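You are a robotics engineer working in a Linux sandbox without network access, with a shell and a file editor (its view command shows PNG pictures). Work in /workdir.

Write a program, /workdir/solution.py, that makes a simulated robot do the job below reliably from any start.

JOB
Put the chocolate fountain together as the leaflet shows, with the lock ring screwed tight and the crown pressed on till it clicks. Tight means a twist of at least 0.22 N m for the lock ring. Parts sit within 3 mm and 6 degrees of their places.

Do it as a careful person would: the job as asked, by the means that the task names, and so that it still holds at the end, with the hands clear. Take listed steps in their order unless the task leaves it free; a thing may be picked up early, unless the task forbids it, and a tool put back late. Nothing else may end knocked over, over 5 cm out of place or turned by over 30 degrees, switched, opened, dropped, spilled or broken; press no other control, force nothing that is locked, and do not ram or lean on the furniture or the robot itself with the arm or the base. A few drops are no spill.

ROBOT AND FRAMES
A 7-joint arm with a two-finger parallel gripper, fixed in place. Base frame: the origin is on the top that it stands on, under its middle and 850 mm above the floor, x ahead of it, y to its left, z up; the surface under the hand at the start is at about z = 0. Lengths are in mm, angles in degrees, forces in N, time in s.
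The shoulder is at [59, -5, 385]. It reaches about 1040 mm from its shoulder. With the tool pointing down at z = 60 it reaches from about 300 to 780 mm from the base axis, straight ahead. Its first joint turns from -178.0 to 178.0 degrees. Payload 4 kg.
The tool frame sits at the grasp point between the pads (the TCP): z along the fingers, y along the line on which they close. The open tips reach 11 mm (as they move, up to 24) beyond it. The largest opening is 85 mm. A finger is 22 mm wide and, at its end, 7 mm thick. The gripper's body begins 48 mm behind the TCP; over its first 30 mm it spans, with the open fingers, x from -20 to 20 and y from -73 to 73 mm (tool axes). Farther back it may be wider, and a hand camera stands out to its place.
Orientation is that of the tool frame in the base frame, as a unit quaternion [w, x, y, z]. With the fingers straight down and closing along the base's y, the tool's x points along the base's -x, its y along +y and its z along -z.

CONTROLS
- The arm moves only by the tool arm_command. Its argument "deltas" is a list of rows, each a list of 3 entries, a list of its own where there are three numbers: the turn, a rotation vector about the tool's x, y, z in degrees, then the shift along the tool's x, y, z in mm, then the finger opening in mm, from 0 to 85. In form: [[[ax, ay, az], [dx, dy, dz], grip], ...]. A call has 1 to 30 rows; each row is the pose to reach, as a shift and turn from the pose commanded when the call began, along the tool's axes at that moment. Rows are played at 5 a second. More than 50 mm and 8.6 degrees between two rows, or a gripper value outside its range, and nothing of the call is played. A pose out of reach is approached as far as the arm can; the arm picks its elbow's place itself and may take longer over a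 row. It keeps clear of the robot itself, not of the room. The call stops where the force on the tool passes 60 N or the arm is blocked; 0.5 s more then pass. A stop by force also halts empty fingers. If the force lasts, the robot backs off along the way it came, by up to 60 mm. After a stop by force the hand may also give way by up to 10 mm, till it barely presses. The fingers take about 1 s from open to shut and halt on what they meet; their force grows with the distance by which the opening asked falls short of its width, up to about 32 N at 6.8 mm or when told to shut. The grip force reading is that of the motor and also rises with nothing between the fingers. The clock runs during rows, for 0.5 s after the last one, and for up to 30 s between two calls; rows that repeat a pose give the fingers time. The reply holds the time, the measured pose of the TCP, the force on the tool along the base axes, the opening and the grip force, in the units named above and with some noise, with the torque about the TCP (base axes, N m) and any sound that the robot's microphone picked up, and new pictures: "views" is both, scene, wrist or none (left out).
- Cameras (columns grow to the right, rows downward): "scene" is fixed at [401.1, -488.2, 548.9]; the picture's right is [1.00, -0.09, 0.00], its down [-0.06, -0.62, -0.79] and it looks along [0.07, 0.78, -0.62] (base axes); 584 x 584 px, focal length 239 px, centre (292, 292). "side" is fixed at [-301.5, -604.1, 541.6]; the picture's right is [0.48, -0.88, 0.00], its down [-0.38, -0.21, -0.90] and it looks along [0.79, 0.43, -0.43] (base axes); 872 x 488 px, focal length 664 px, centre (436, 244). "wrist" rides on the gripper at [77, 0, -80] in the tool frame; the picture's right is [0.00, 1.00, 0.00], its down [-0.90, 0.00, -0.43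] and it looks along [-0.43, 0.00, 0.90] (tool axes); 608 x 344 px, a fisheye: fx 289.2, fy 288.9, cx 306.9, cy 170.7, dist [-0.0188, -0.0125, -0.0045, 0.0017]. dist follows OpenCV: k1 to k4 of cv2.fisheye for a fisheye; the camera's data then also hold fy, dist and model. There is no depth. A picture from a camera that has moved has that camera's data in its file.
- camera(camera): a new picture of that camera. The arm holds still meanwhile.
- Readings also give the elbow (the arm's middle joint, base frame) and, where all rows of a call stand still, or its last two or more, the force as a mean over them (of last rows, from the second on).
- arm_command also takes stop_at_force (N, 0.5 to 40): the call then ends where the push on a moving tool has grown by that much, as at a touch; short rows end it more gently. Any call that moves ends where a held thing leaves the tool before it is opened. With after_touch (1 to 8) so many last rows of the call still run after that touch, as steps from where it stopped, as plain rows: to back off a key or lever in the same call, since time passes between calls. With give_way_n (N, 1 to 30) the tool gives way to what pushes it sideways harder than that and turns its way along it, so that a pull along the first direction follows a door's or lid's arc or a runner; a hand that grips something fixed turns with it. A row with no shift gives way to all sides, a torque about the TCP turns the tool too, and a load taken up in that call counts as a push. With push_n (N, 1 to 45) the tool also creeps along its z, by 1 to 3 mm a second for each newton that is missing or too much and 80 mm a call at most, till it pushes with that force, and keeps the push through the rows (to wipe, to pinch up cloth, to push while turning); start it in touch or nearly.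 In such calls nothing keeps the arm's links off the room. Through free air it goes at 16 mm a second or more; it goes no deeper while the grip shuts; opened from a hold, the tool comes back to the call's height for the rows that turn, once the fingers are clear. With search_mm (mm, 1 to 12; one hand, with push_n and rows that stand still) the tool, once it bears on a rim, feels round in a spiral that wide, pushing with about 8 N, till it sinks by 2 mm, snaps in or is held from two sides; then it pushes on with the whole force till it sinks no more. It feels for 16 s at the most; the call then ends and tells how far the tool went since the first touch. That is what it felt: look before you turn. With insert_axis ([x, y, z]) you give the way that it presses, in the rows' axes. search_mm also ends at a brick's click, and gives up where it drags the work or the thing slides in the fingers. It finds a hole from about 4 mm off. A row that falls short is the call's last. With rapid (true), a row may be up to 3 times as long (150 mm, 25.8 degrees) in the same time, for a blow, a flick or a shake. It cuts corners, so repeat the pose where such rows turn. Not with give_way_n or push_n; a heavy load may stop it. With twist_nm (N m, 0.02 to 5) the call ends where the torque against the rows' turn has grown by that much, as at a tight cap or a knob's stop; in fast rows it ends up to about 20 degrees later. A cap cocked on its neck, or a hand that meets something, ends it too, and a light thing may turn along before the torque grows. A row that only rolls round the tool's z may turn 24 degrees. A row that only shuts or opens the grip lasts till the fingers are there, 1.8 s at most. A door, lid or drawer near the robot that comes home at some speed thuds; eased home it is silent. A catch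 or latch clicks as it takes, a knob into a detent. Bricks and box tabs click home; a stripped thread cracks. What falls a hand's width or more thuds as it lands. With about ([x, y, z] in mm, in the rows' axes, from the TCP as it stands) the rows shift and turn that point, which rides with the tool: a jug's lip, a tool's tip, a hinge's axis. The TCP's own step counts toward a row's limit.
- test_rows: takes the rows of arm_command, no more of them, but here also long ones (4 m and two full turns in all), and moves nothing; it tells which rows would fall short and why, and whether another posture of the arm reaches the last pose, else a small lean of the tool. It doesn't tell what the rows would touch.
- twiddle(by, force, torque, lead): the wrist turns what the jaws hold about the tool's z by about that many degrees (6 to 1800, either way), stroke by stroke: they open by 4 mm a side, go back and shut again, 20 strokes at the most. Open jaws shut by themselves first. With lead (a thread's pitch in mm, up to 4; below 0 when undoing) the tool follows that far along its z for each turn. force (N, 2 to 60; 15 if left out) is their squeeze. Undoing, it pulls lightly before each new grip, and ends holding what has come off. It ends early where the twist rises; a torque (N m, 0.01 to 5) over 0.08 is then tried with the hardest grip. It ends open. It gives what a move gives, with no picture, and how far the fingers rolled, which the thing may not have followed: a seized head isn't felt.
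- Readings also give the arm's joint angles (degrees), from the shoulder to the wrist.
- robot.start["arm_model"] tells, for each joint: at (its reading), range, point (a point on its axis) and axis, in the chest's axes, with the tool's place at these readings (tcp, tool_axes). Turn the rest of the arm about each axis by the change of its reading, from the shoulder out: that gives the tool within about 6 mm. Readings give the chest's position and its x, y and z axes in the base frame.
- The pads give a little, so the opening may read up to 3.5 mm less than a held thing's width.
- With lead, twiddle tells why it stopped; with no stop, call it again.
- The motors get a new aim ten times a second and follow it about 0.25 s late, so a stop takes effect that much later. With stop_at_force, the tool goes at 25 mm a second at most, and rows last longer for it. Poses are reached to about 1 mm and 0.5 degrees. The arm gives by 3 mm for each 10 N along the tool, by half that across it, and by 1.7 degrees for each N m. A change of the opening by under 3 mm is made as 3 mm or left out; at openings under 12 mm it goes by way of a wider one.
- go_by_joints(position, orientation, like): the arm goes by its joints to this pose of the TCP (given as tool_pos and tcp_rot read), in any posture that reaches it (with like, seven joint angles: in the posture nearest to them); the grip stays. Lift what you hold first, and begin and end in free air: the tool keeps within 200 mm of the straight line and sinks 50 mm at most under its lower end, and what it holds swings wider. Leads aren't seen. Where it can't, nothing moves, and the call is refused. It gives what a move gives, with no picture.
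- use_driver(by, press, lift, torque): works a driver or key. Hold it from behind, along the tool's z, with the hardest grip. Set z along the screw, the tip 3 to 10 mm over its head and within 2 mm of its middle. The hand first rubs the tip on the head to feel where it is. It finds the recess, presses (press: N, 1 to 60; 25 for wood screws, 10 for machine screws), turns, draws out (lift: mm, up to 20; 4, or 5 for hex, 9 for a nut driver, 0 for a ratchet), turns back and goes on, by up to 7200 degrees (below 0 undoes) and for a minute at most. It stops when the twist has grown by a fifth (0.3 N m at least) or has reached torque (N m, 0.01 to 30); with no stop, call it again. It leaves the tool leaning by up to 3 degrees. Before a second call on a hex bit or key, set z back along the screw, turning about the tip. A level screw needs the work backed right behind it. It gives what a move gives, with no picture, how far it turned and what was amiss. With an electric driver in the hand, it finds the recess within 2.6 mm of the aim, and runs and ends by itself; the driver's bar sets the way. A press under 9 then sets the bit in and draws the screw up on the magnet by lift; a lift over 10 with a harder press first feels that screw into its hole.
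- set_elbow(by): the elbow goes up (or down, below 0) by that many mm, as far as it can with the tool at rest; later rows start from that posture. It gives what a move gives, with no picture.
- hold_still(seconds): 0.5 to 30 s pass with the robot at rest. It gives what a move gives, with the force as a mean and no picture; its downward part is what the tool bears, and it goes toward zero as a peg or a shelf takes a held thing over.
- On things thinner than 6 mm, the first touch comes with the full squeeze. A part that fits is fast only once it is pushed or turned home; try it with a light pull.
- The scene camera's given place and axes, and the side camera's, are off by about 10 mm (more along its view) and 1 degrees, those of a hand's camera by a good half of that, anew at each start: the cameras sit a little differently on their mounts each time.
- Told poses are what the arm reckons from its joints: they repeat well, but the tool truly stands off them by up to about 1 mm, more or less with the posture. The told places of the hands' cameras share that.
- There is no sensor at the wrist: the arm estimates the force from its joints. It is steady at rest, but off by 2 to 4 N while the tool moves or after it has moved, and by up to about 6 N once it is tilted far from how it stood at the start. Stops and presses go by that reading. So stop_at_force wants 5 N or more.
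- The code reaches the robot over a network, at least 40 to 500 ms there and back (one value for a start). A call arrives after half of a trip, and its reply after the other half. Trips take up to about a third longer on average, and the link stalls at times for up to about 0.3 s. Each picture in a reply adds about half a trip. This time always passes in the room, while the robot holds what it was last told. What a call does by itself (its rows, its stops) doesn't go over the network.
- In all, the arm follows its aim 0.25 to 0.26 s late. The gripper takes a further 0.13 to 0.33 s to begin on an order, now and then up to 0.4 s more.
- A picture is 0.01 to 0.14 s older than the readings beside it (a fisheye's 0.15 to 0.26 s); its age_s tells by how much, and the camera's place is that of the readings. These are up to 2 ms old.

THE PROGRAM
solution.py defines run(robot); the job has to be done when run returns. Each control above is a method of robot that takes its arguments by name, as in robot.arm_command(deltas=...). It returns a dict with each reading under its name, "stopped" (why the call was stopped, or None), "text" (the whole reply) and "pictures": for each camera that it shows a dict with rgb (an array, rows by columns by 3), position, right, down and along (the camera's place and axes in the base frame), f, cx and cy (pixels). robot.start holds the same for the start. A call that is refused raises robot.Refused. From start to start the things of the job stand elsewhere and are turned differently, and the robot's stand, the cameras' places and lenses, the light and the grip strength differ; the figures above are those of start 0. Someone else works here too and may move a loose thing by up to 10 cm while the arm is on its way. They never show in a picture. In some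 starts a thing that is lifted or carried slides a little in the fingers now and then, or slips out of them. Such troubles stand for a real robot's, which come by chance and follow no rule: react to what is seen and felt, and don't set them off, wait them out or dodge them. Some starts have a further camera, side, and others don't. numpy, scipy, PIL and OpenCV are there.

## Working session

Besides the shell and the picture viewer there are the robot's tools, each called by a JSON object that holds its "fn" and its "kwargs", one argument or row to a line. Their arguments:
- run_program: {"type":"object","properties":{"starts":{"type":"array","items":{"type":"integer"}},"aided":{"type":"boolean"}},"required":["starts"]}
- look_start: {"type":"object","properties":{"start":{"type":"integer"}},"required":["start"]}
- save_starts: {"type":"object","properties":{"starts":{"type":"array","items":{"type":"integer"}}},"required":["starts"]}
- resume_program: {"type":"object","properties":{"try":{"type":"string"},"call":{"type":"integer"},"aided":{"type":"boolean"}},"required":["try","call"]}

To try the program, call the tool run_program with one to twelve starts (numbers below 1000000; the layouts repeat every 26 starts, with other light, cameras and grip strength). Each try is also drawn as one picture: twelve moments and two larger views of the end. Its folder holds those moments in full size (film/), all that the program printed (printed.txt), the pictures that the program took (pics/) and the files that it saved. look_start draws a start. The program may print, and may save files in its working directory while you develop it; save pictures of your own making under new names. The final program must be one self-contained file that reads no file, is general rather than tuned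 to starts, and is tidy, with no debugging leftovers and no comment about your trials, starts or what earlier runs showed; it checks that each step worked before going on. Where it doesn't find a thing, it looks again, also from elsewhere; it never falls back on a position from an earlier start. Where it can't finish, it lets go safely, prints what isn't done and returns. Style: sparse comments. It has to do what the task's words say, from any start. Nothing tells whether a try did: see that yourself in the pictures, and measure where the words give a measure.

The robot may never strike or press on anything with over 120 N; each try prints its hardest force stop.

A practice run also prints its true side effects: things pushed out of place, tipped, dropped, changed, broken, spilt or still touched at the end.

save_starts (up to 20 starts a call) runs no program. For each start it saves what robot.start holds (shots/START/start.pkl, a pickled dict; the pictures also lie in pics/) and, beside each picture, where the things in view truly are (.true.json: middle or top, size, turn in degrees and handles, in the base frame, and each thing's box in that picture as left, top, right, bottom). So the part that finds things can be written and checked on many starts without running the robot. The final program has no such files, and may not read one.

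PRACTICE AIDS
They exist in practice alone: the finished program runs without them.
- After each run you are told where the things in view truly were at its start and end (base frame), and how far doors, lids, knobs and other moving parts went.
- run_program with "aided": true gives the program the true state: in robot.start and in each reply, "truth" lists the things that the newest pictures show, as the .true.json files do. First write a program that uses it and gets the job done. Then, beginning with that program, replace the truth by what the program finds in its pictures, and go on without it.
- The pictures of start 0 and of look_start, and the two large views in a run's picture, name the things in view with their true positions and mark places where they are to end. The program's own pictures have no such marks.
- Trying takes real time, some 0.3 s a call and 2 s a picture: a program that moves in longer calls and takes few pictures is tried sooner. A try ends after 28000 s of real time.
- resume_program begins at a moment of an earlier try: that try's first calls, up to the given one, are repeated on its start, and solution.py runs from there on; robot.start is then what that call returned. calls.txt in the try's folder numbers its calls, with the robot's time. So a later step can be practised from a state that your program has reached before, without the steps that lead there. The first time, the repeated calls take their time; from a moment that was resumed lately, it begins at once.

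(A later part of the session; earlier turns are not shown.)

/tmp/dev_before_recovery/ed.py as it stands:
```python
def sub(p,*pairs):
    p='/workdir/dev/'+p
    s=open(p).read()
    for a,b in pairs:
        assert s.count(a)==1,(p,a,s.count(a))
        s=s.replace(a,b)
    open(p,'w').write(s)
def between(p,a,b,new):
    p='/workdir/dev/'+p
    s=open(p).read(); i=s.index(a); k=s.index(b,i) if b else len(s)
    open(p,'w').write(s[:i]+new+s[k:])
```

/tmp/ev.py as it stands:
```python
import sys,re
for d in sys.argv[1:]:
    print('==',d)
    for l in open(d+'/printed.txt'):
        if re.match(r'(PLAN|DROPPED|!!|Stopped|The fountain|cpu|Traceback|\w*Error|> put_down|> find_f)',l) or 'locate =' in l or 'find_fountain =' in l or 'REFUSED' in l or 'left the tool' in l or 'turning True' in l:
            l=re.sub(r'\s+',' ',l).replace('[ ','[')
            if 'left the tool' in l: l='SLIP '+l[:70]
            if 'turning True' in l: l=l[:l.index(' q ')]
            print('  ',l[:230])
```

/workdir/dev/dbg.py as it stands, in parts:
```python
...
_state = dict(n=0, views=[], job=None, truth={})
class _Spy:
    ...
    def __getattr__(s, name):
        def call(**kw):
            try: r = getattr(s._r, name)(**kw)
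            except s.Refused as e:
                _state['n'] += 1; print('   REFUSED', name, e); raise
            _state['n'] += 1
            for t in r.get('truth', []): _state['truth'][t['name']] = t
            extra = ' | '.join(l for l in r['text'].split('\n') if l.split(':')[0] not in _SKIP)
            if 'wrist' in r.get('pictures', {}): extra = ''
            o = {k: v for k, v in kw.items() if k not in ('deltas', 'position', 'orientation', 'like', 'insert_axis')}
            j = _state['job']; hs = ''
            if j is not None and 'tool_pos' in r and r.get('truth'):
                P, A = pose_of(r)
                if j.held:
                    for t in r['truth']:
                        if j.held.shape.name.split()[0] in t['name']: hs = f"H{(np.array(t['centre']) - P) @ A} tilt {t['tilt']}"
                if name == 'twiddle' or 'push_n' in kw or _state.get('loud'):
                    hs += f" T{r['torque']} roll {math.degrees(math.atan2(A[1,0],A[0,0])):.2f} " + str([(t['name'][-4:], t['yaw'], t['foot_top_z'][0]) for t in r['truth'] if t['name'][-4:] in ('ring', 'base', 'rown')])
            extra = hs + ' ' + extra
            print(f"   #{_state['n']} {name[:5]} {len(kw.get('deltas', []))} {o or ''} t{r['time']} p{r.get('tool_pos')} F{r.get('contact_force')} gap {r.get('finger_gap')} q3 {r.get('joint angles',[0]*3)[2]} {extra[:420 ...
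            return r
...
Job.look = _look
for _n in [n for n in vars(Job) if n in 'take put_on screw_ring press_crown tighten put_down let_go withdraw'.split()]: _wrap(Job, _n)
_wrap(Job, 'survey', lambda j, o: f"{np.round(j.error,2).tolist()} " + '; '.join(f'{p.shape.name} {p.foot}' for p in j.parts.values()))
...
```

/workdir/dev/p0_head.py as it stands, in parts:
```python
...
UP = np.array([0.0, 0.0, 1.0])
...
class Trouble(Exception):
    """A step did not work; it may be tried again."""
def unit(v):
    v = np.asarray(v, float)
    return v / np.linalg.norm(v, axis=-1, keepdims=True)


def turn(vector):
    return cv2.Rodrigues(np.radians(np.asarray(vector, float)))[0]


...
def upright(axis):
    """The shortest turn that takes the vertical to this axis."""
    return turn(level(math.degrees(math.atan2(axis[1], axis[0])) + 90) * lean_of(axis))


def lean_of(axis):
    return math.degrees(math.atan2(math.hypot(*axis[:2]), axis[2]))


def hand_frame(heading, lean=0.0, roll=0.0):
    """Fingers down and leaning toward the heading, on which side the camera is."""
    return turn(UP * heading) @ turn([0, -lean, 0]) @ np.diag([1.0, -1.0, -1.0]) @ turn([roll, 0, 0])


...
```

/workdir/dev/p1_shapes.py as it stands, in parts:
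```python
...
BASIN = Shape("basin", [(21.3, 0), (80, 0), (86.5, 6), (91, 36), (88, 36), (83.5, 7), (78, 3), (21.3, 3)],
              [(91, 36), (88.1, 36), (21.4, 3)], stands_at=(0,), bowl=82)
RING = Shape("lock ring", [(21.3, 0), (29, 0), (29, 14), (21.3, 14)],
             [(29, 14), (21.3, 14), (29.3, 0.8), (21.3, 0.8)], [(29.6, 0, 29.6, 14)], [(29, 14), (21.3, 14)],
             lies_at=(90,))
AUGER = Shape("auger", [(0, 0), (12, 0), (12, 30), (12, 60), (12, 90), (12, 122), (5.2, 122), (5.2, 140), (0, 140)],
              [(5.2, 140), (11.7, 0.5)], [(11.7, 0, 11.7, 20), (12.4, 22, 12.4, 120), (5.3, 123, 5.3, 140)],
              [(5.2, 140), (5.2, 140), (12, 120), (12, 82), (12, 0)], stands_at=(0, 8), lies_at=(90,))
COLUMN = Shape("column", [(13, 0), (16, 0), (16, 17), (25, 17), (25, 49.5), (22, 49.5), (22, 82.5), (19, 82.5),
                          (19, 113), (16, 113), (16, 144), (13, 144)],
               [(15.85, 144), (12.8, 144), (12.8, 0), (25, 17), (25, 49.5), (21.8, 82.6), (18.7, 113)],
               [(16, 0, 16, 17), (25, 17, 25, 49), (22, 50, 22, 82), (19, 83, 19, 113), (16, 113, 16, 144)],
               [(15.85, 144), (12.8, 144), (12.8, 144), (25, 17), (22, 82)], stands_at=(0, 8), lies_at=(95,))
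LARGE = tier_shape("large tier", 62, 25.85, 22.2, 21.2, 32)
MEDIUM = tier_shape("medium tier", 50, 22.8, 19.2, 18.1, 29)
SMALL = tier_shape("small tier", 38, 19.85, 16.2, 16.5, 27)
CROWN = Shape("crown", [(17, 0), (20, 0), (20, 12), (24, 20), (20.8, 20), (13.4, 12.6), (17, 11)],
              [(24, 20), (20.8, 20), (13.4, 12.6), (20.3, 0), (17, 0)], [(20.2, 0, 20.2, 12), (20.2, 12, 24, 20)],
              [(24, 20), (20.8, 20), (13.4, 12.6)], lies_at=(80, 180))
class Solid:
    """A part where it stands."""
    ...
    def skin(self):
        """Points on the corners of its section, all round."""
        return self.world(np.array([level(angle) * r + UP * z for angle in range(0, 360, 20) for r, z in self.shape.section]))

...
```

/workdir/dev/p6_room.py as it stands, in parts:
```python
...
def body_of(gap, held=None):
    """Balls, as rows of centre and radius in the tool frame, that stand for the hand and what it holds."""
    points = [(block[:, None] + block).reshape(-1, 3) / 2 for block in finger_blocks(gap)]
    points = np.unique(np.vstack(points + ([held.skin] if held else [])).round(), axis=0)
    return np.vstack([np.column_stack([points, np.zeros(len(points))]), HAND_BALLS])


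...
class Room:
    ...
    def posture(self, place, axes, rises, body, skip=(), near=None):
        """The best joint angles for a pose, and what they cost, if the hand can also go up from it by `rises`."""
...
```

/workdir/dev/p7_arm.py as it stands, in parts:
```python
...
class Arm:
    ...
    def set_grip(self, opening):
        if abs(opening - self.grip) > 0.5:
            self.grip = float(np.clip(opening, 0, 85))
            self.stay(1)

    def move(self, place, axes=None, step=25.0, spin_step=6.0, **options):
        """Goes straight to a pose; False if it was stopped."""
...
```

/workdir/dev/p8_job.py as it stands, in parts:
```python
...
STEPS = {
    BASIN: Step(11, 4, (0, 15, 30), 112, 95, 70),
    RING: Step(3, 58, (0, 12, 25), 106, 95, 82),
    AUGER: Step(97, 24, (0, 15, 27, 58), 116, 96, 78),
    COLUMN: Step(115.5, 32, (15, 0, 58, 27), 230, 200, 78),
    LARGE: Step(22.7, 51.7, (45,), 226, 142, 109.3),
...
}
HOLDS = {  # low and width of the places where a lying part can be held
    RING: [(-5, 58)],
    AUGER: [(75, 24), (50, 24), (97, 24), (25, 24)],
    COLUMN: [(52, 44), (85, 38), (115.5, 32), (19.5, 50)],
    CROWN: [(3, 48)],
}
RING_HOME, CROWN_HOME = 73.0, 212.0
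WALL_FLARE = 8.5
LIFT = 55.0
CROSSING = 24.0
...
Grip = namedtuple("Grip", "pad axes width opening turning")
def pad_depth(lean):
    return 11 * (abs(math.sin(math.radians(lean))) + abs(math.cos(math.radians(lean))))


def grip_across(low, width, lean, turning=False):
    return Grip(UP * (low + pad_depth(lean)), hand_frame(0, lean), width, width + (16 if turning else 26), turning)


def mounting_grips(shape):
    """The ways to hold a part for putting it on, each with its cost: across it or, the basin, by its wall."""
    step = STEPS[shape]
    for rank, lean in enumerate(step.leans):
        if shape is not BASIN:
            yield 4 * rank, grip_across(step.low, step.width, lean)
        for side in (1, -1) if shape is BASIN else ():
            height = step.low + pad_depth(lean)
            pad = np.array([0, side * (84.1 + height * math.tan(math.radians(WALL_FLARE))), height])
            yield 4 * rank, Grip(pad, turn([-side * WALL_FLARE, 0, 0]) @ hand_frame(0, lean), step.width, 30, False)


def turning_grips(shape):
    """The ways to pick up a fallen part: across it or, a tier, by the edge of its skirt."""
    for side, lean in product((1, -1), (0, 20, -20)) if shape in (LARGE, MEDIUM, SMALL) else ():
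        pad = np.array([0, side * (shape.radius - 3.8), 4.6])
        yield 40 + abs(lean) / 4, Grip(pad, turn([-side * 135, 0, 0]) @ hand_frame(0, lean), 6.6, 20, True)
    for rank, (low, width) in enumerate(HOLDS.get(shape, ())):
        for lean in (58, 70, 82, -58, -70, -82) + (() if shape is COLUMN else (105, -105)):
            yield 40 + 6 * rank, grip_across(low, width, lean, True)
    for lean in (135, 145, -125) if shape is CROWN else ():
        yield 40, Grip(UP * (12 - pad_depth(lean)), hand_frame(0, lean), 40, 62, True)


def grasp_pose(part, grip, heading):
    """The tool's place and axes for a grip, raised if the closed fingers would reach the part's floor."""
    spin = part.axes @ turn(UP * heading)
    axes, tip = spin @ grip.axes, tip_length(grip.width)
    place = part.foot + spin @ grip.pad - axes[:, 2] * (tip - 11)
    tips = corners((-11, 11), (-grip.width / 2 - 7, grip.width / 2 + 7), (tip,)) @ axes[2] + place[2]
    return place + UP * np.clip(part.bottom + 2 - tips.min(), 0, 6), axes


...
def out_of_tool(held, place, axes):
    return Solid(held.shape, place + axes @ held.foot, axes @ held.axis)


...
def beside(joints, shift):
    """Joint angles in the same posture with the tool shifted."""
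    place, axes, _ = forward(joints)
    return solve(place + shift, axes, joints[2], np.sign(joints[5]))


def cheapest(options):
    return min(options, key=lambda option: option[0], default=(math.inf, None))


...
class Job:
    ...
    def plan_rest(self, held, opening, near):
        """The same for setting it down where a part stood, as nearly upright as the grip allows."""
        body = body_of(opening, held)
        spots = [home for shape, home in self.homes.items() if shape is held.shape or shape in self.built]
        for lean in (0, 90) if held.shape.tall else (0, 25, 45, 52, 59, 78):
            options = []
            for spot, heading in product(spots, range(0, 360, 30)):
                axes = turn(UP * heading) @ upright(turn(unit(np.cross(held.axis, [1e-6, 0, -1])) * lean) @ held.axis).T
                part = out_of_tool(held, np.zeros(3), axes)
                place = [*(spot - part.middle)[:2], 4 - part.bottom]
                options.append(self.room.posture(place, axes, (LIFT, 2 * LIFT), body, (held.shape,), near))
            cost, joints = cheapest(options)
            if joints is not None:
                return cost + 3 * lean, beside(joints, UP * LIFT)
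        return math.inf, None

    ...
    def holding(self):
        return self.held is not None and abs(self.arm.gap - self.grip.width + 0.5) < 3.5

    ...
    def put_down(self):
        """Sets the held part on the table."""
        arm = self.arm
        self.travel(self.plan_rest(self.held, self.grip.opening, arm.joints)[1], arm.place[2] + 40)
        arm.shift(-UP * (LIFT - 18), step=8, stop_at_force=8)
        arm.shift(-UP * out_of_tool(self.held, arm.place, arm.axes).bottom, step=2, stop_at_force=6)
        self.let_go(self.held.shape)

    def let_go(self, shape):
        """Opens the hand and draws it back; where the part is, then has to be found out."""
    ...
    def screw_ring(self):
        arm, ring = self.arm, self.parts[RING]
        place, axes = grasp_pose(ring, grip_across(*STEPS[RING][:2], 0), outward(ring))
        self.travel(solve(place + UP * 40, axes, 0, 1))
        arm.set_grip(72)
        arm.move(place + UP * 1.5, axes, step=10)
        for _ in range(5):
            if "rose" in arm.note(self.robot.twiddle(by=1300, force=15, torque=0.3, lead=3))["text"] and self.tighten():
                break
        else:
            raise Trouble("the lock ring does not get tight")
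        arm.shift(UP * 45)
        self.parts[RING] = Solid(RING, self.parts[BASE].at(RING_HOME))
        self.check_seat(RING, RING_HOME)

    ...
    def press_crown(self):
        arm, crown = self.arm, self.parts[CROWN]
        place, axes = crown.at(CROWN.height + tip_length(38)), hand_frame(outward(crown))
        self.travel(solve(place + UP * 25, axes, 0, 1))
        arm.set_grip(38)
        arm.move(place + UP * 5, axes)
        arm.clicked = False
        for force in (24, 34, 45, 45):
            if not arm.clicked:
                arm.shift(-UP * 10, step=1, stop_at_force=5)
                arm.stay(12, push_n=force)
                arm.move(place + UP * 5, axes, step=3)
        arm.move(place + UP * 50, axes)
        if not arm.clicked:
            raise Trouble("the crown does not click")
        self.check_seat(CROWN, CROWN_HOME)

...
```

```bash
cd /workdir/dev; python3 - <<'E'
exec(open('/workdir/dev/ed.py').read())
between('p8_job.py',"def turning_grips(","def grasp_pose(",'''def turning_grips(shape):
    """The ways to pick up a fallen part: across it or, a tier, by the lip of its skirt."""
    for side, lean in product((1, -1), (0, 15, -15)) if shape in TIERS else ():
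        pad = np.array([0, side * (shape.radius - 2.7), 11 - pad_depth(lean)])
        yield 40 + abs(lean), Grip(pad, turn([-side * LIP_SLOPE, 0, 0]) @ hand_frame(0, lean), 4, 20, True)
    for rank, (height, width) in enumerate(HOLDS.get(shape, ())):
        for lean, side in product((60, 80, 42, 102, 122), (1, -1)):
            yield 40 + 6 * rank, Grip(UP * height, hand_frame(0, side * lean), width, width + 16, True)
    for lean in (135, 145, -125) if shape is CROWN else ():
        yield 40, Grip(UP * (12 - pad_depth(lean)), hand_frame(0, lean), 40, 62, True)


''')
between('p8_job.py',"HOLDS = {","RING_HOME,",'''HOLDS = {  # height and width of the places where a lying part can be held
    RING: [(7, 58)],
    AUGER: [(88, 24), (62, 24), (110, 24), (38, 24), (16, 24)],
    COLUMN: [(67, 44), (100, 38), (130, 32), (34, 50)],
    CROWN: [(17, 48)],
}
TIERS = LARGE, MEDIUM, SMALL
''')
sub('p8_job.py',
("WALL_FLARE = 8.5\n","WALL_FLARE, LIP_SLOPE = 8.5, 162.0\n"),
('''def grip_across(low, width, lean, turning=False):
    return Grip(UP * (low + pad_depth(lean)), hand_frame(0, lean), width, width + (16 if turning else 26), turning)
''','''def grip_across(step, lean):
    return Grip(UP * (step.low + pad_depth(lean)), hand_frame(0, lean), step.width, step.width + 26, False)
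'''),
("grip_across(step.low, step.width, lean)","grip_across(step, lean)"),
("grip_across(*STEPS[RING][:2], 0)","grip_across(STEPS[RING], 0)"),
("(0, 25, 45, 52, 59, 78):","(0, 25, 45, 56, 79):"),
("self.held is not None and abs(self.arm.gap - self.grip.width + 0.5) < 3.5","self.held is not None and self.arm.gap > 1 and abs(self.arm.gap - self.grip.width + 0.5) < 3.5"),
("""        self.let_go(self.held.shape)

""","""        part = out_of_tool(self.held, arm.place, arm.axes)
        if part.shape in TIERS and lean_of(part.axis) > 60:
            self.tip_over(part)
        self.let_go(part.shape)

    def tip_over(self, tier):
        \"\"\"Draws the top of a tier that stands on its edge back, till it can only fall the right way up.\"\"\"
        arm = self.arm
        edge, ahead = tier.skin[tier.skin[:, 2].argmin()], arm.axes[:, 2] * 18
        spoke, hinge = arm.place + ahead - edge, unit(np.cross(tier.axis, UP))
        for angle in (12, 24, 34):
            arm.move(edge + turn(hinge * angle) @ spoke - ahead - UP, step=3, stop_at_force=20)

"""),
("""        arm.move(place + UP * 50, axes)
""","""        arm.set_grip(60)
        arm.move(place + UP * 50, axes)
"""))
sub('dbg.py',("print('   REFUSED', name, e); raise","print('   REFUSED', name, e, np.array(kw.get('like', [0])), _state['job'].arm.reading['joint angles']); raise"),
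("tighten put_down","tighten put_down tip_over"))
E
cat > topple.py <<'E'


# ---- practice harness: lays parts down the wrong way up on purpose
import random as _rnd
_R = _rnd.SystemRandom()
_topple = {sh for sh in STEPS if sh is not BASIN and _R.random() < 0.75}
print('PLAN', [s.name for s in _topple])
_put0, _rest0 = Job.put_on, Job.plan_rest
def _rest(self, held, opening, near):
    body = body_of(opening, held)
    spots = [home for shape, home in self.homes.items() if shape is held.shape or shape in self.built]
    for lean in (90,) if held.shape.tall else (112, 104, 96, 88, 80):
        options = []
        for spot, heading in product(spots, range(0, 360, 30)):
            axes = turn(UP * heading) @ upright(turn(unit(np.cross(held.axis, [1e-6, 0, -1])) * lean) @ held.axis).T
            part = out_of_tool(held, np.zeros(3), axes)
            cost, q = self.room.posture([*(spot - part.middle)[:2], 4 - part.bottom], axes, (LIFT, 2 * LIFT), body, (held.shape,), near)
            options.append((cost + _R.uniform(0, 30), q))
        cost, joints = cheapest(options)
        if joints is not None: print('DROPPED laid', held.shape.name, lean); return cost, beside(joints, UP * LIFT)
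    return math.inf, None
def _put(self, shape):
    if shape not in _topple: return _put0(self, shape)
    _topple.remove(shape); Job.plan_rest = _rest; tip = Job.tip_over; Job.tip_over = lambda *a: None
    try: self.put_down()
    except Trouble: return _put0(self, shape)
    finally: Job.plan_rest = _rest0; Job.tip_over = tip
    self.parts[shape] = Solid(shape, self.last_seen - UP * shape.height / 2)
    raise Trouble('laid down on purpose')
Job.put_on = _put
E
python3 /tmp/plan2.py; sed -i "s/> put_down|/> put_down|> tip_|/; s/re.match(r'(PLAN/'no clear way' not in l and re.match(r'(PLAN/" /tmp/ev.py; ./build.sh dev/topple.py
```

```text
(0, 11, ['lock ring'])
(1, 11, ['crown'])
(2, 11, [])
(3, 11, [])
(4, 11, [])
(5, 11, ['auger', 'crown'])
(6, 11, [])
(7, 11, [])
(8, 11, ['lock ring'])
(9, 11, ['lock ring', 'auger', 'auger'])
(10, 11, [])
(11, 11, [])
(12, 11, ['lock ring', 'auger'])
(13, 11, ['auger'])
(14, 11, [])
1649 solution.py
```

{"fn": "run_program", "kwargs": {
  "starts": [3,4,7,13],
  "aided": true
}}

```text
start 3: the program ran to its end; ended at 715 s after 344 calls; force stops 0; side effects: none; picture: runs/026_start3/film.png
truly, at the start (base frame, mm): fountain base middle [612.0, 160.0, 48.0], turned -178.0 degrees; fountain basin middle [799.0, 175.0, 18.0], turned -178.0 degrees; fountain auger middle [950.0, 213.0, 78.0], turned 180.0 degrees; fountain column middle [667.0, -14.0, 72.0], turned 140.0 degrees; large fountain tier middle [444.0, 202.0, 18.0], turned -105.0 degrees; medium fountain tier middle [299.0, 199.0, 17.0], turned 179.0 degrees; small fountain tier middle [423.0, -15.0, 15.0], turned -1.0 degrees; lock ring middle [547.0, 19.0, 7.0], turned 115.0 degrees; fountain crown middle [311.0, 83.0, 12.0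], turned 57.0 degrees
truly, at the end (base frame, mm): fountain base middle [613.0, 161.0, 48.0], turned -177.0 degrees; fountain basin middle [613.0, 156.0, 88.0], turned -155.0 degrees; fountain auger middle [613.0, 157.0, 148.0], turned 120.0 degrees; fountain column middle [613.0, 157.0, 150.0], turned 153.0 degrees; large fountain tier middle [613.0, 158.0, 126.0], turned -86.0 degrees; medium fountain tier middle [613.0, 157.0, 160.0], turned 99.0 degrees; small fountain tier middle [613.0, 157.0, 191.0], turned 59.0 degrees; lock ring middle [613.0, 157.0, 80.0], turned 107.0 degrees; fountain crown middle [613.0, 157.0, 222.0], turned 115.0 degrees; fountain leaflet middle [608.0, -169.0, 133.0], turned -180.0 degrees

start 4: the program ran to its end; ended at 1146 s after 538 calls; force stops 0; side effects: none; picture: runs/026_start4/film.png
truly, at the start (base frame, mm): fountain base middle [433.0, -206.0, 48.0], turned 2.0 degrees; fountain basin middle [238.0, -144.0, 18.0], turned -1.0 degrees; fountain auger middle [100.0, -263.0, 78.0], turned 0.0 degrees; fountain column middle [100.0, -173.0, 80.0], turned 0.0 degrees; large fountain tier middle [605.0, -232.0, 18.0], turned 172.0 degrees; medium fountain tier middle [755.0, -228.0, 17.0], turned -2.0 degrees; small fountain tier middle [609.0, -65.0, 15.0], turned 95.0 degrees; lock ring middle [407.0, -50.0, 7.0], turned -25.0 degrees; fountain crown middle [762.0, -119.0, 12.0], turned -109.0 degrees; fountain leaflet middle [364.0, 132.0, 133.0], turned 0.0 degrees
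truly, at the end (base frame, mm): fountain base middle [433.0, -206.0, 48.0], turned 1.0 degrees; fountain basin middle [433.0, -202.0, 88.0], turned 95.0 degrees; fountain auger middle [433.0, -202.0, 148.0], turned 120.0 degrees; fountain column middle [432.0, -202.0, 150.0], turned -64.0 degrees; large fountain tier middle [568.0, -322.0, 17.0], turned -11.0 degrees; medium fountain tier middle [755.0, -228.0, 17.0], turned -2.0 degrees; small fountain tier middle [609.0, -65.0, 15.0], turned 95.0 degrees; lock ring middle [433.0, -202.0, 80.0], turned -34.0 degrees; fountain crown middle [762.0, -119.0, 12.0], turned -109.0 degrees

start 7: the program ran to its end; ended at 1207 s after 499 calls; force stops 0; side effects: none; picture: runs/026_start7/film.png
truly, at the start (base frame, mm): fountain base middle [437.0, -222.0, 48.0], turned 5.0 degrees; fountain basin middle [240.0, -206.0, 18.0], turned -1.0 degrees; fountain auger middle [100.0, -263.0, 78.0], turned 0.0 degrees; fountain column middle [305.0, -40.0, 72.0], turned -1.0 degrees; large fountain tier middle [627.0, -218.0, 18.0], turned 18.0 degrees; medium fountain tier middle [781.0, -173.0, 17.0], turned 80.0 degrees; small fountain tier middle [778.0, -19.0, 14.0], turned 85.0 degrees; lock ring middle [399.0, -57.0, 7.0], turned -86.0 degrees; fountain crown middle [688.0, 6.0, 10.0], turned 10.0 degrees
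truly, at the end (base frame, mm): fountain base middle [438.0, -222.0, 48.0], turned 4.0 degrees; fountain basin middle [437.0, -219.0, 88.0], turned -18.0 degrees; fountain auger middle [437.0, -219.0, 148.0], turned 100.0 degrees; fountain column middle [437.0, -218.0, 150.0], turned -80.0 degrees; large fountain tier middle [438.0, -217.0, 126.0], turned 51.0 degrees; medium fountain tier middle [246.0, -219.0, 15.0], turned -44.0 degrees; small fountain tier middle [778.0, -19.0, 14.0], turned 85.0 degrees; lock ring middle [437.0, -218.0, 80.0], turned -95.0 degrees; fountain crown middle [688.0, 6.0, 10.0], turned 10.0 degrees; cake pillar middle [27.0, -213.0, 70.0], turned 0.0 degrees; cake pillar middle [-25.0, -213.0, 70.0], turned 0.0 degrees; yellow sugar rose middle [6.0, -273.0, 30.0], turned 0.0 degrees; yellow sugar rose middle [-55.0, -273.0, 30.0], turned 0.0 degrees; star topper middle [-86.0, -212.0, 54.0], turned 0.0 degrees

start 13: the program ran to its end; ended at 1205 s after 567 calls; force stops 0; side effects: none; picture: runs/026_start13/film.png
truly, at the start (base frame, mm): fountain base middle [596.0, 204.0, 48.0], turned -178.0 degrees; fountain basin middle [789.0, 71.0, 18.0], turned -177.0 degrees; fountain auger middle [950.0, 213.0, 78.0], turned 180.0 degrees; fountain column middle [950.0, 123.0, 80.0], turned 180.0 degrees; large fountain tier middle [442.0, 193.0, 18.0], turned 180.0 degrees; medium fountain tier middle [262.0, 239.0, 16.0], turned 139.0 degrees; small fountain tier middle [309.0, 84.0, 16.0], turned -107.0 degrees; lock ring middle [509.0, 62.0, 9.0], turned 11.0 degrees; fountain crown middle [366.0, -8.0, 10.0], turned -171.0 degrees; fountain leaflet middle [550.0, -160.0, 133.0], turned -180.0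 degrees
truly, at the end (base frame, mm): fountain base middle [596.0, 204.0, 48.0], turned 180.0 degrees; fountain basin middle [596.0, 199.0, 88.0], turned -138.0 degrees; fountain auger middle [596.0, 200.0, 148.0], turned 140.0 degrees; fountain column middle [596.0, 199.0, 150.0], turned 92.0 degrees; large fountain tier middle [596.0, 199.0, 126.0], turned 161.0 degrees; medium fountain tier middle [596.0, 199.0, 160.0], turned 61.0 degrees; small fountain tier middle [596.0, 200.0, 191.0], turned -175.0 degrees; lock ring middle [596.0, 200.0, 80.0], turned -2.0 degrees; fountain crown middle [596.0, 199.0, 222.0], turned -51.0 degrees; fountain leaflet middle [550.0, -160.0, 133.0], turned -180.0 degrees
```

```bash
cd /workdir/runs; python3 /tmp/ev.py 026_start* | cut -c1-190
```

```text
== 026_start13
   PLAN ['column', 'lock ring', 'small tier', 'crown'] 
   > put_down 
   > put_down 
   DROPPED laid column 90 
   !! TROUBLE laid down on purpose 
    locate = v32-36 6.5/0.55 [512.4 61. 23.8] lean 96; 1.1/0.39 [482.9 162.8 22. ] lean 94 TRUE [513.0, 61.0, 24.0] tilt 97 rel [-82.9 -139.1 22.1] 
    locate = v37-41 6.0/0.53 [512.2 61.1 23.6] lean 97 TRUE [513.0, 61.0, 24.0] tilt 97 rel [-82.9 -139.1 22.1] 
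   !! TROUBLE the large tier is not between the fingers 
    locate = v49-53 13.1/0.73 [448.6 99.6 17.5] lean 0 TRUE [449.0, 100.0, 18.0] tilt 0 rel [-147. -99.8 16.1] 
    locate = v54-58 13.8/0.75 [448.6 99.8 17.9] lean 0 TRUE [449.0, 100.0, 18.0] tilt 0 rel [-147. -99.8 16.1] 
   > put_down 
   DROPPED laid small tier 96 
   !! TROUBLE laid down on purpose 
    REFUSED go_by_joints it found no way there; nothing moved [80. 17.8 0. 122.4 30.3 53.2 -131.3] [72.8, 18.1, 1.0, 120.3, 21.6, 51.1, -105.5] 
    locate = v71-75 8.8/0.64 [253.3 266. 15.6] lean 177 TRUE [253.0, 266.0, 15.0] tilt 176 rel [-342.4 66.9 14.1] 
    REFUSED go_by_joints it found no way there; nothing moved [82.3 14.2 0. 113. 11.2 52. 32.6] [46.8, 28.8, -1.6, 93.3, -12.1, 69.0, 74.0] 
    locate = v76-80 9.5/0.66 [252.9 265.9 15.8] lean 175 TRUE [253.0, 266.0, 15.0] tilt 176 rel [-342.4 66.9 14.1] 
    plan_grasp = pad [0. 35.3 0. ] z [0. -3.1 9.5] x [10. 0. 0.] w 4 turning True
   > put_down 
   > tip_over 
    locate = v83-87 8.6/0.64 [415.4 245.1 15.6] lean 0 TRUE [416.0, 245.0, 16.0] tilt 0 rel [-179.4 45.9 15.1] 
    locate = v88-92 9.1/0.66 [415.6 245. 15.9] lean 1 TRUE [416.0, 245.0, 16.0] tilt 0 rel [-179.4 45.9 15.1] 
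   > put_down 
   The fountain is put together. 
   cpu 92 views 104 
== 026_start3
   PLAN ['large tier', 'crown'] 
   > put_down 
   DROPPED laid large tier 104 
    REFUSED go_by_joints it found no way there; nothing moved [60.3 46.6 8.8 97.6 -60.2 10.1 36.1] [58.3, 34.5, -0.5, 120.6, -112.8, -49.9, 32.9] 
    REFUSED go_by_joints it found no way there; nothing moved [60.8 58.7 16.3 74.6 -6.7 69.4 38.6] [36.1, 51.1, -30.1, 96.6, -103.0, -17.7, 93.6] 
    REFUSED go_by_joints it found no way there; nothing moved [61. 64.8 20. 63.2 20. 99. 39.9] [26.3, 73.7, -61.1, 73.7, -123.3, -89.5, 175.3] 
   !! TROUBLE the arm was stopped on its way 
   > put_down 
   The fountain is put together. 
   cpu 36 views 57 
== 026_start4
   PLAN ['large tier', 'crown', 'column', 'lock ring', 'small tier', 'auger'] 
   > put_down 
   > put_down 
   > put_down 
   DROPPED laid column 90 
    REFUSED go_by_joints it found no way there; nothing moved [-64.3 19.1 -0.1 117.8 -59.9 28.5 -17.6] [-44.8, 23.6, 1.0, 120.1, -107.9, -27.8, -1.2] 
    REFUSED go_by_joints it found no way there; nothing moved [-79.6 15.3 0. 115.8 -20.9 75.3 -30.5] [-110.3, 36.6, -67.8, 116.8, -138.2, -19.2, 68.2] 
   !! TROUBLE laid down on purpose 
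    locate = v32-35 7.1/0.60 [246.7 -153.2 23. ] lean 95; 1.1/0.37 [393.4 45.7 24.5] lean 95 TRUE [246.0, -154.0, 23.0] tilt 95 rel [-186.9 48.3 23.1] 
    locate = v36-39 7.3/0.61 [246.8 -153. 23.2] lean 96 TRUE [246.0, -154.0, 23.0] tilt 95 rel [-186.9 48.3 23.1] 
    plan_grasp = pad [0. 0. 67.] z [-8.7 0. -5. ] x [5. 0. -8.7] w 44 turning True
   > put_down 
    REFUSED go_by_joints it found no way there; nothing moved [-69.1 33.5 0.3 110.5 34.9 41.6 -18.4] [-70.9, 25.3, 1.0, 117.8, 91.6, -12.5, -23.0] 
    REFUSED go_by_joints it found no way there; nothing moved [-67.1 41.1 0. 103.8 -19.7 92.5 -12.9] [-25.5, 55.5, 74.3, 111.9, 136.0, -47.5, -123.7] 
    REFUSED go_by_joints it found no way there; nothing moved [-67.1 58.4 0. 103.3 -20.2 76.8 -7.2] [-28.6, 59.0, 66.4, 105.1, 146.1, -115.3, -150.6] 
    REFUSED go_by_joints it found no way there; nothing moved [-67.1 61. 0. 102.5 -20.4 75. -6.5] [-32.2, 74.6, 57.4, 104.7, 133.4, -104.9, -147.2] 
    locate = v42-45 8.3/0.60 [238.6 -144.9 72.6] lean 0; 1.1/0.37 [288.7 47.1 24.5] lean 96; 1.1/0.36 [361. 45.9 24.6] lean 95 TRUE [238.0, -145.0, 72.0] tilt 0 rel [-194.9 57.3 72.1] 
    locate = v46-49 8.8/0.61 [238.5 -145. 72.6] lean 0 TRUE [238.0, -145.0, 72.0] tilt 0 rel [-194.9 57.3 72.1] 
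   > put_down 
   DROPPED laid large tier 104 
   !! TROUBLE laid down on purpose 
    locate = v57-60 10.5/0.66 [585.7 -217.8 19. ] lean 180 TRUE [586.0, -218.0, 18.0] tilt 180 rel [153.1 -15.9 18. ] 
    locate = v61-64 10.5/0.67 [585.8 -217.6 18.9] lean 180 TRUE [586.0, -218.0, 18.0] tilt 180 rel [153.1 -15.9 18. ] 
    plan_grasp = pad [0. -59.3 0. ] z [0. 3.1 9.5] x [10. 0. 0.] w 4 turning True
   > put_down 
   > tip_over 
    locate = v67-69 10.8/0.77 [568. -321.2 17.5] lean 1 TRUE [568.0, -322.0, 17.0] tilt 2 rel [135.1 -119.9 17. ] 
    locate = v70-73 13.4/0.79 [568.1 -321.3 17.6] lean 2 TRUE [568.0, -322.0, 17.0] tilt 2 rel [135.1 -119.9 17. ] 
    locate = v74-77 13.4/0.80 [568.2 -321.4 17.4] lean 1 TRUE [568.0, -322.0, 17.0] tilt 2 rel [135.1 -119.9 17. ] 
    locate = v78-81 13.3/0.79 [568.1 -321.3 17.7] lean 2 TRUE [568.0, -322.0, 17.0] tilt 2 rel [135.1 -119.9 17. ] 
    locate = v82-85 12.9/0.78 [568.2 -321.3 17.4] lean 1 TRUE [568.0, -322.0, 17.0] tilt 2 rel [135.1 -119.9 17. ] 
    locate = v86-89 13.4/0.79 [568.1 -321.4 17.7] lean 2 TRUE [568.0, -322.0, 17.0] tilt 2 rel [135.1 -119.9 17. ] 
    locate = v90-93 13.2/0.79 [568. -321.5 17.3] lean 1 TRUE [568.0, -322.0, 17.0] tilt 2 rel [135.1 -119.9 17. ] 
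    locate = v94-97 13.2/0.79 [568. -321.4 17.4] lean 1 TRUE [568.0, -322.0, 17.0] tilt 2 rel [135.1 -119.9 17. ] 
    locate = v98-101 13.5/0.79 [568.1 -321.4 17.6] lean 1 TRUE [568.0, -322.0, 17.0] tilt 2 rel [135.1 -119.9 17. ] 
    locate = v102-105 13.3/0.79 [568.1 -321.3 17.5] lean 2 TRUE [568.0, -322.0, 17.0] tilt 2 rel [135.1 -119.9 17. ] 
    locate = v106-109 13.3/0.79 [568.1 -321.4 17.5] lean 1 TRUE [568.0, -322.0, 17.0] tilt 2 rel [135.1 -119.9 17. ] 
    locate = v110-113 13.5/0.80 [568.1 -321.3 17.5] lean 2 TRUE [568.0, -322.0, 17.0] tilt 2 rel [135.1 -119.9 17. ] 
   !! TROUBLE the large tier does not get onto its seat 
   Stopped, as the large tier does not get onto its seat. Not done: put on the large tier, put on the medium tier, put on the small tier, put on the crown, press the crown on. 
   cpu 124 views 114 
== 026_start7
   PLAN ['large tier', 'crown', 'medium tier', 'column', 'lock ring', 'small tier', 'auger'] 
   > put_down 
   > put_down 
   > put_down 
   !! TROUBLE the large tier is not between the fingers 
    locate = v38-41 13.6/0.78 [635.8 -154.9 18. ] lean 0 TRUE [635.0, -155.0, 18.0] tilt 0 rel [197.9 63.9 16.9] 
    locate = v42-45 14.3/0.82 [635.5 -154.8 18.3] lean 0 TRUE [635.0, -155.0, 18.0] tilt 0 rel [197.9 63.9 16.9] 
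   > put_down 
   DROPPED laid large tier 104 
   !! TROUBLE laid down on purpose 
    locate = v48-51 11.6/0.69 [237.4 -204.5 16. ] lean 180 TRUE [237.0, -204.0, 16.0] tilt 180 rel [-200.1 14.9 14.9] 
    locate = v52-55 11.2/0.68 [237.3 -204.4 16.1] lean 179 TRUE [237.0, -204.0, 16.0] tilt 180 rel [-200.1 14.9 14.9] 
    plan_grasp = pad [0. -59.3 0. ] z [0. 3.1 9.5] x [10. 0. 0.] w 4 turning True
   !! TROUBLE the large tier is not in the hand 
    locate = v58-61 11.4/0.69 [236.6 -206.3 16.1] lean 180 TRUE [236.0, -206.0, 16.0] tilt 180 rel [-201.1 12.9 14.9] 
    locate = v62-65 11.3/0.68 [236.5 -206.3 16.2] lean 180 TRUE [236.0, -206.0, 16.0] tilt 180 rel [-201.1 12.9 14.9] 
    plan_grasp = pad [0. -59.3 0. ] z [0. 3.1 9.5] x [10. 0. 0.] w 4 turning True
   !! TROUBLE the large tier is not in the hand 
    locate = v68-71 11.2/0.68 [236.8 -206.9 16. ] lean 180 TRUE [237.0, -206.0, 16.0] tilt 180 rel [-200.1 12.9 14.9] 
    locate = v72-75 11.0/0.67 [236.7 -207.1 16. ] lean 179 TRUE [237.0, -206.0, 16.0] tilt 180 rel [-200.1 12.9 14.9] 
    plan_grasp = pad [0. -59.3 0. ] z [0. 3.1 9.5] x [10. 0. 0.] w 4 turning True
   > put_down 
   > tip_over 
    locate = v78-81 12.7/0.76 [582.7 -295. 18. ] lean 1 TRUE [583.0, -295.0, 18.0] tilt 2 rel [145.9 -76.1 16.9] 
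    locate = v82-85 12.6/0.76 [582.7 -294.9 18. ] lean 1 TRUE [583.0, -295.0, 18.0] tilt 2 rel [145.9 -76.1 16.9] 
   > put_down 
   DROPPED laid medium tier 104 
   !! TROUBLE laid down on purpose 
   Stopped, as axis 0 is out of bounds for array of dimension 0. Not done: put on the medium tier, put on the small tier, put on the crown, press the crown on. 
   cpu 79 views 93 
```

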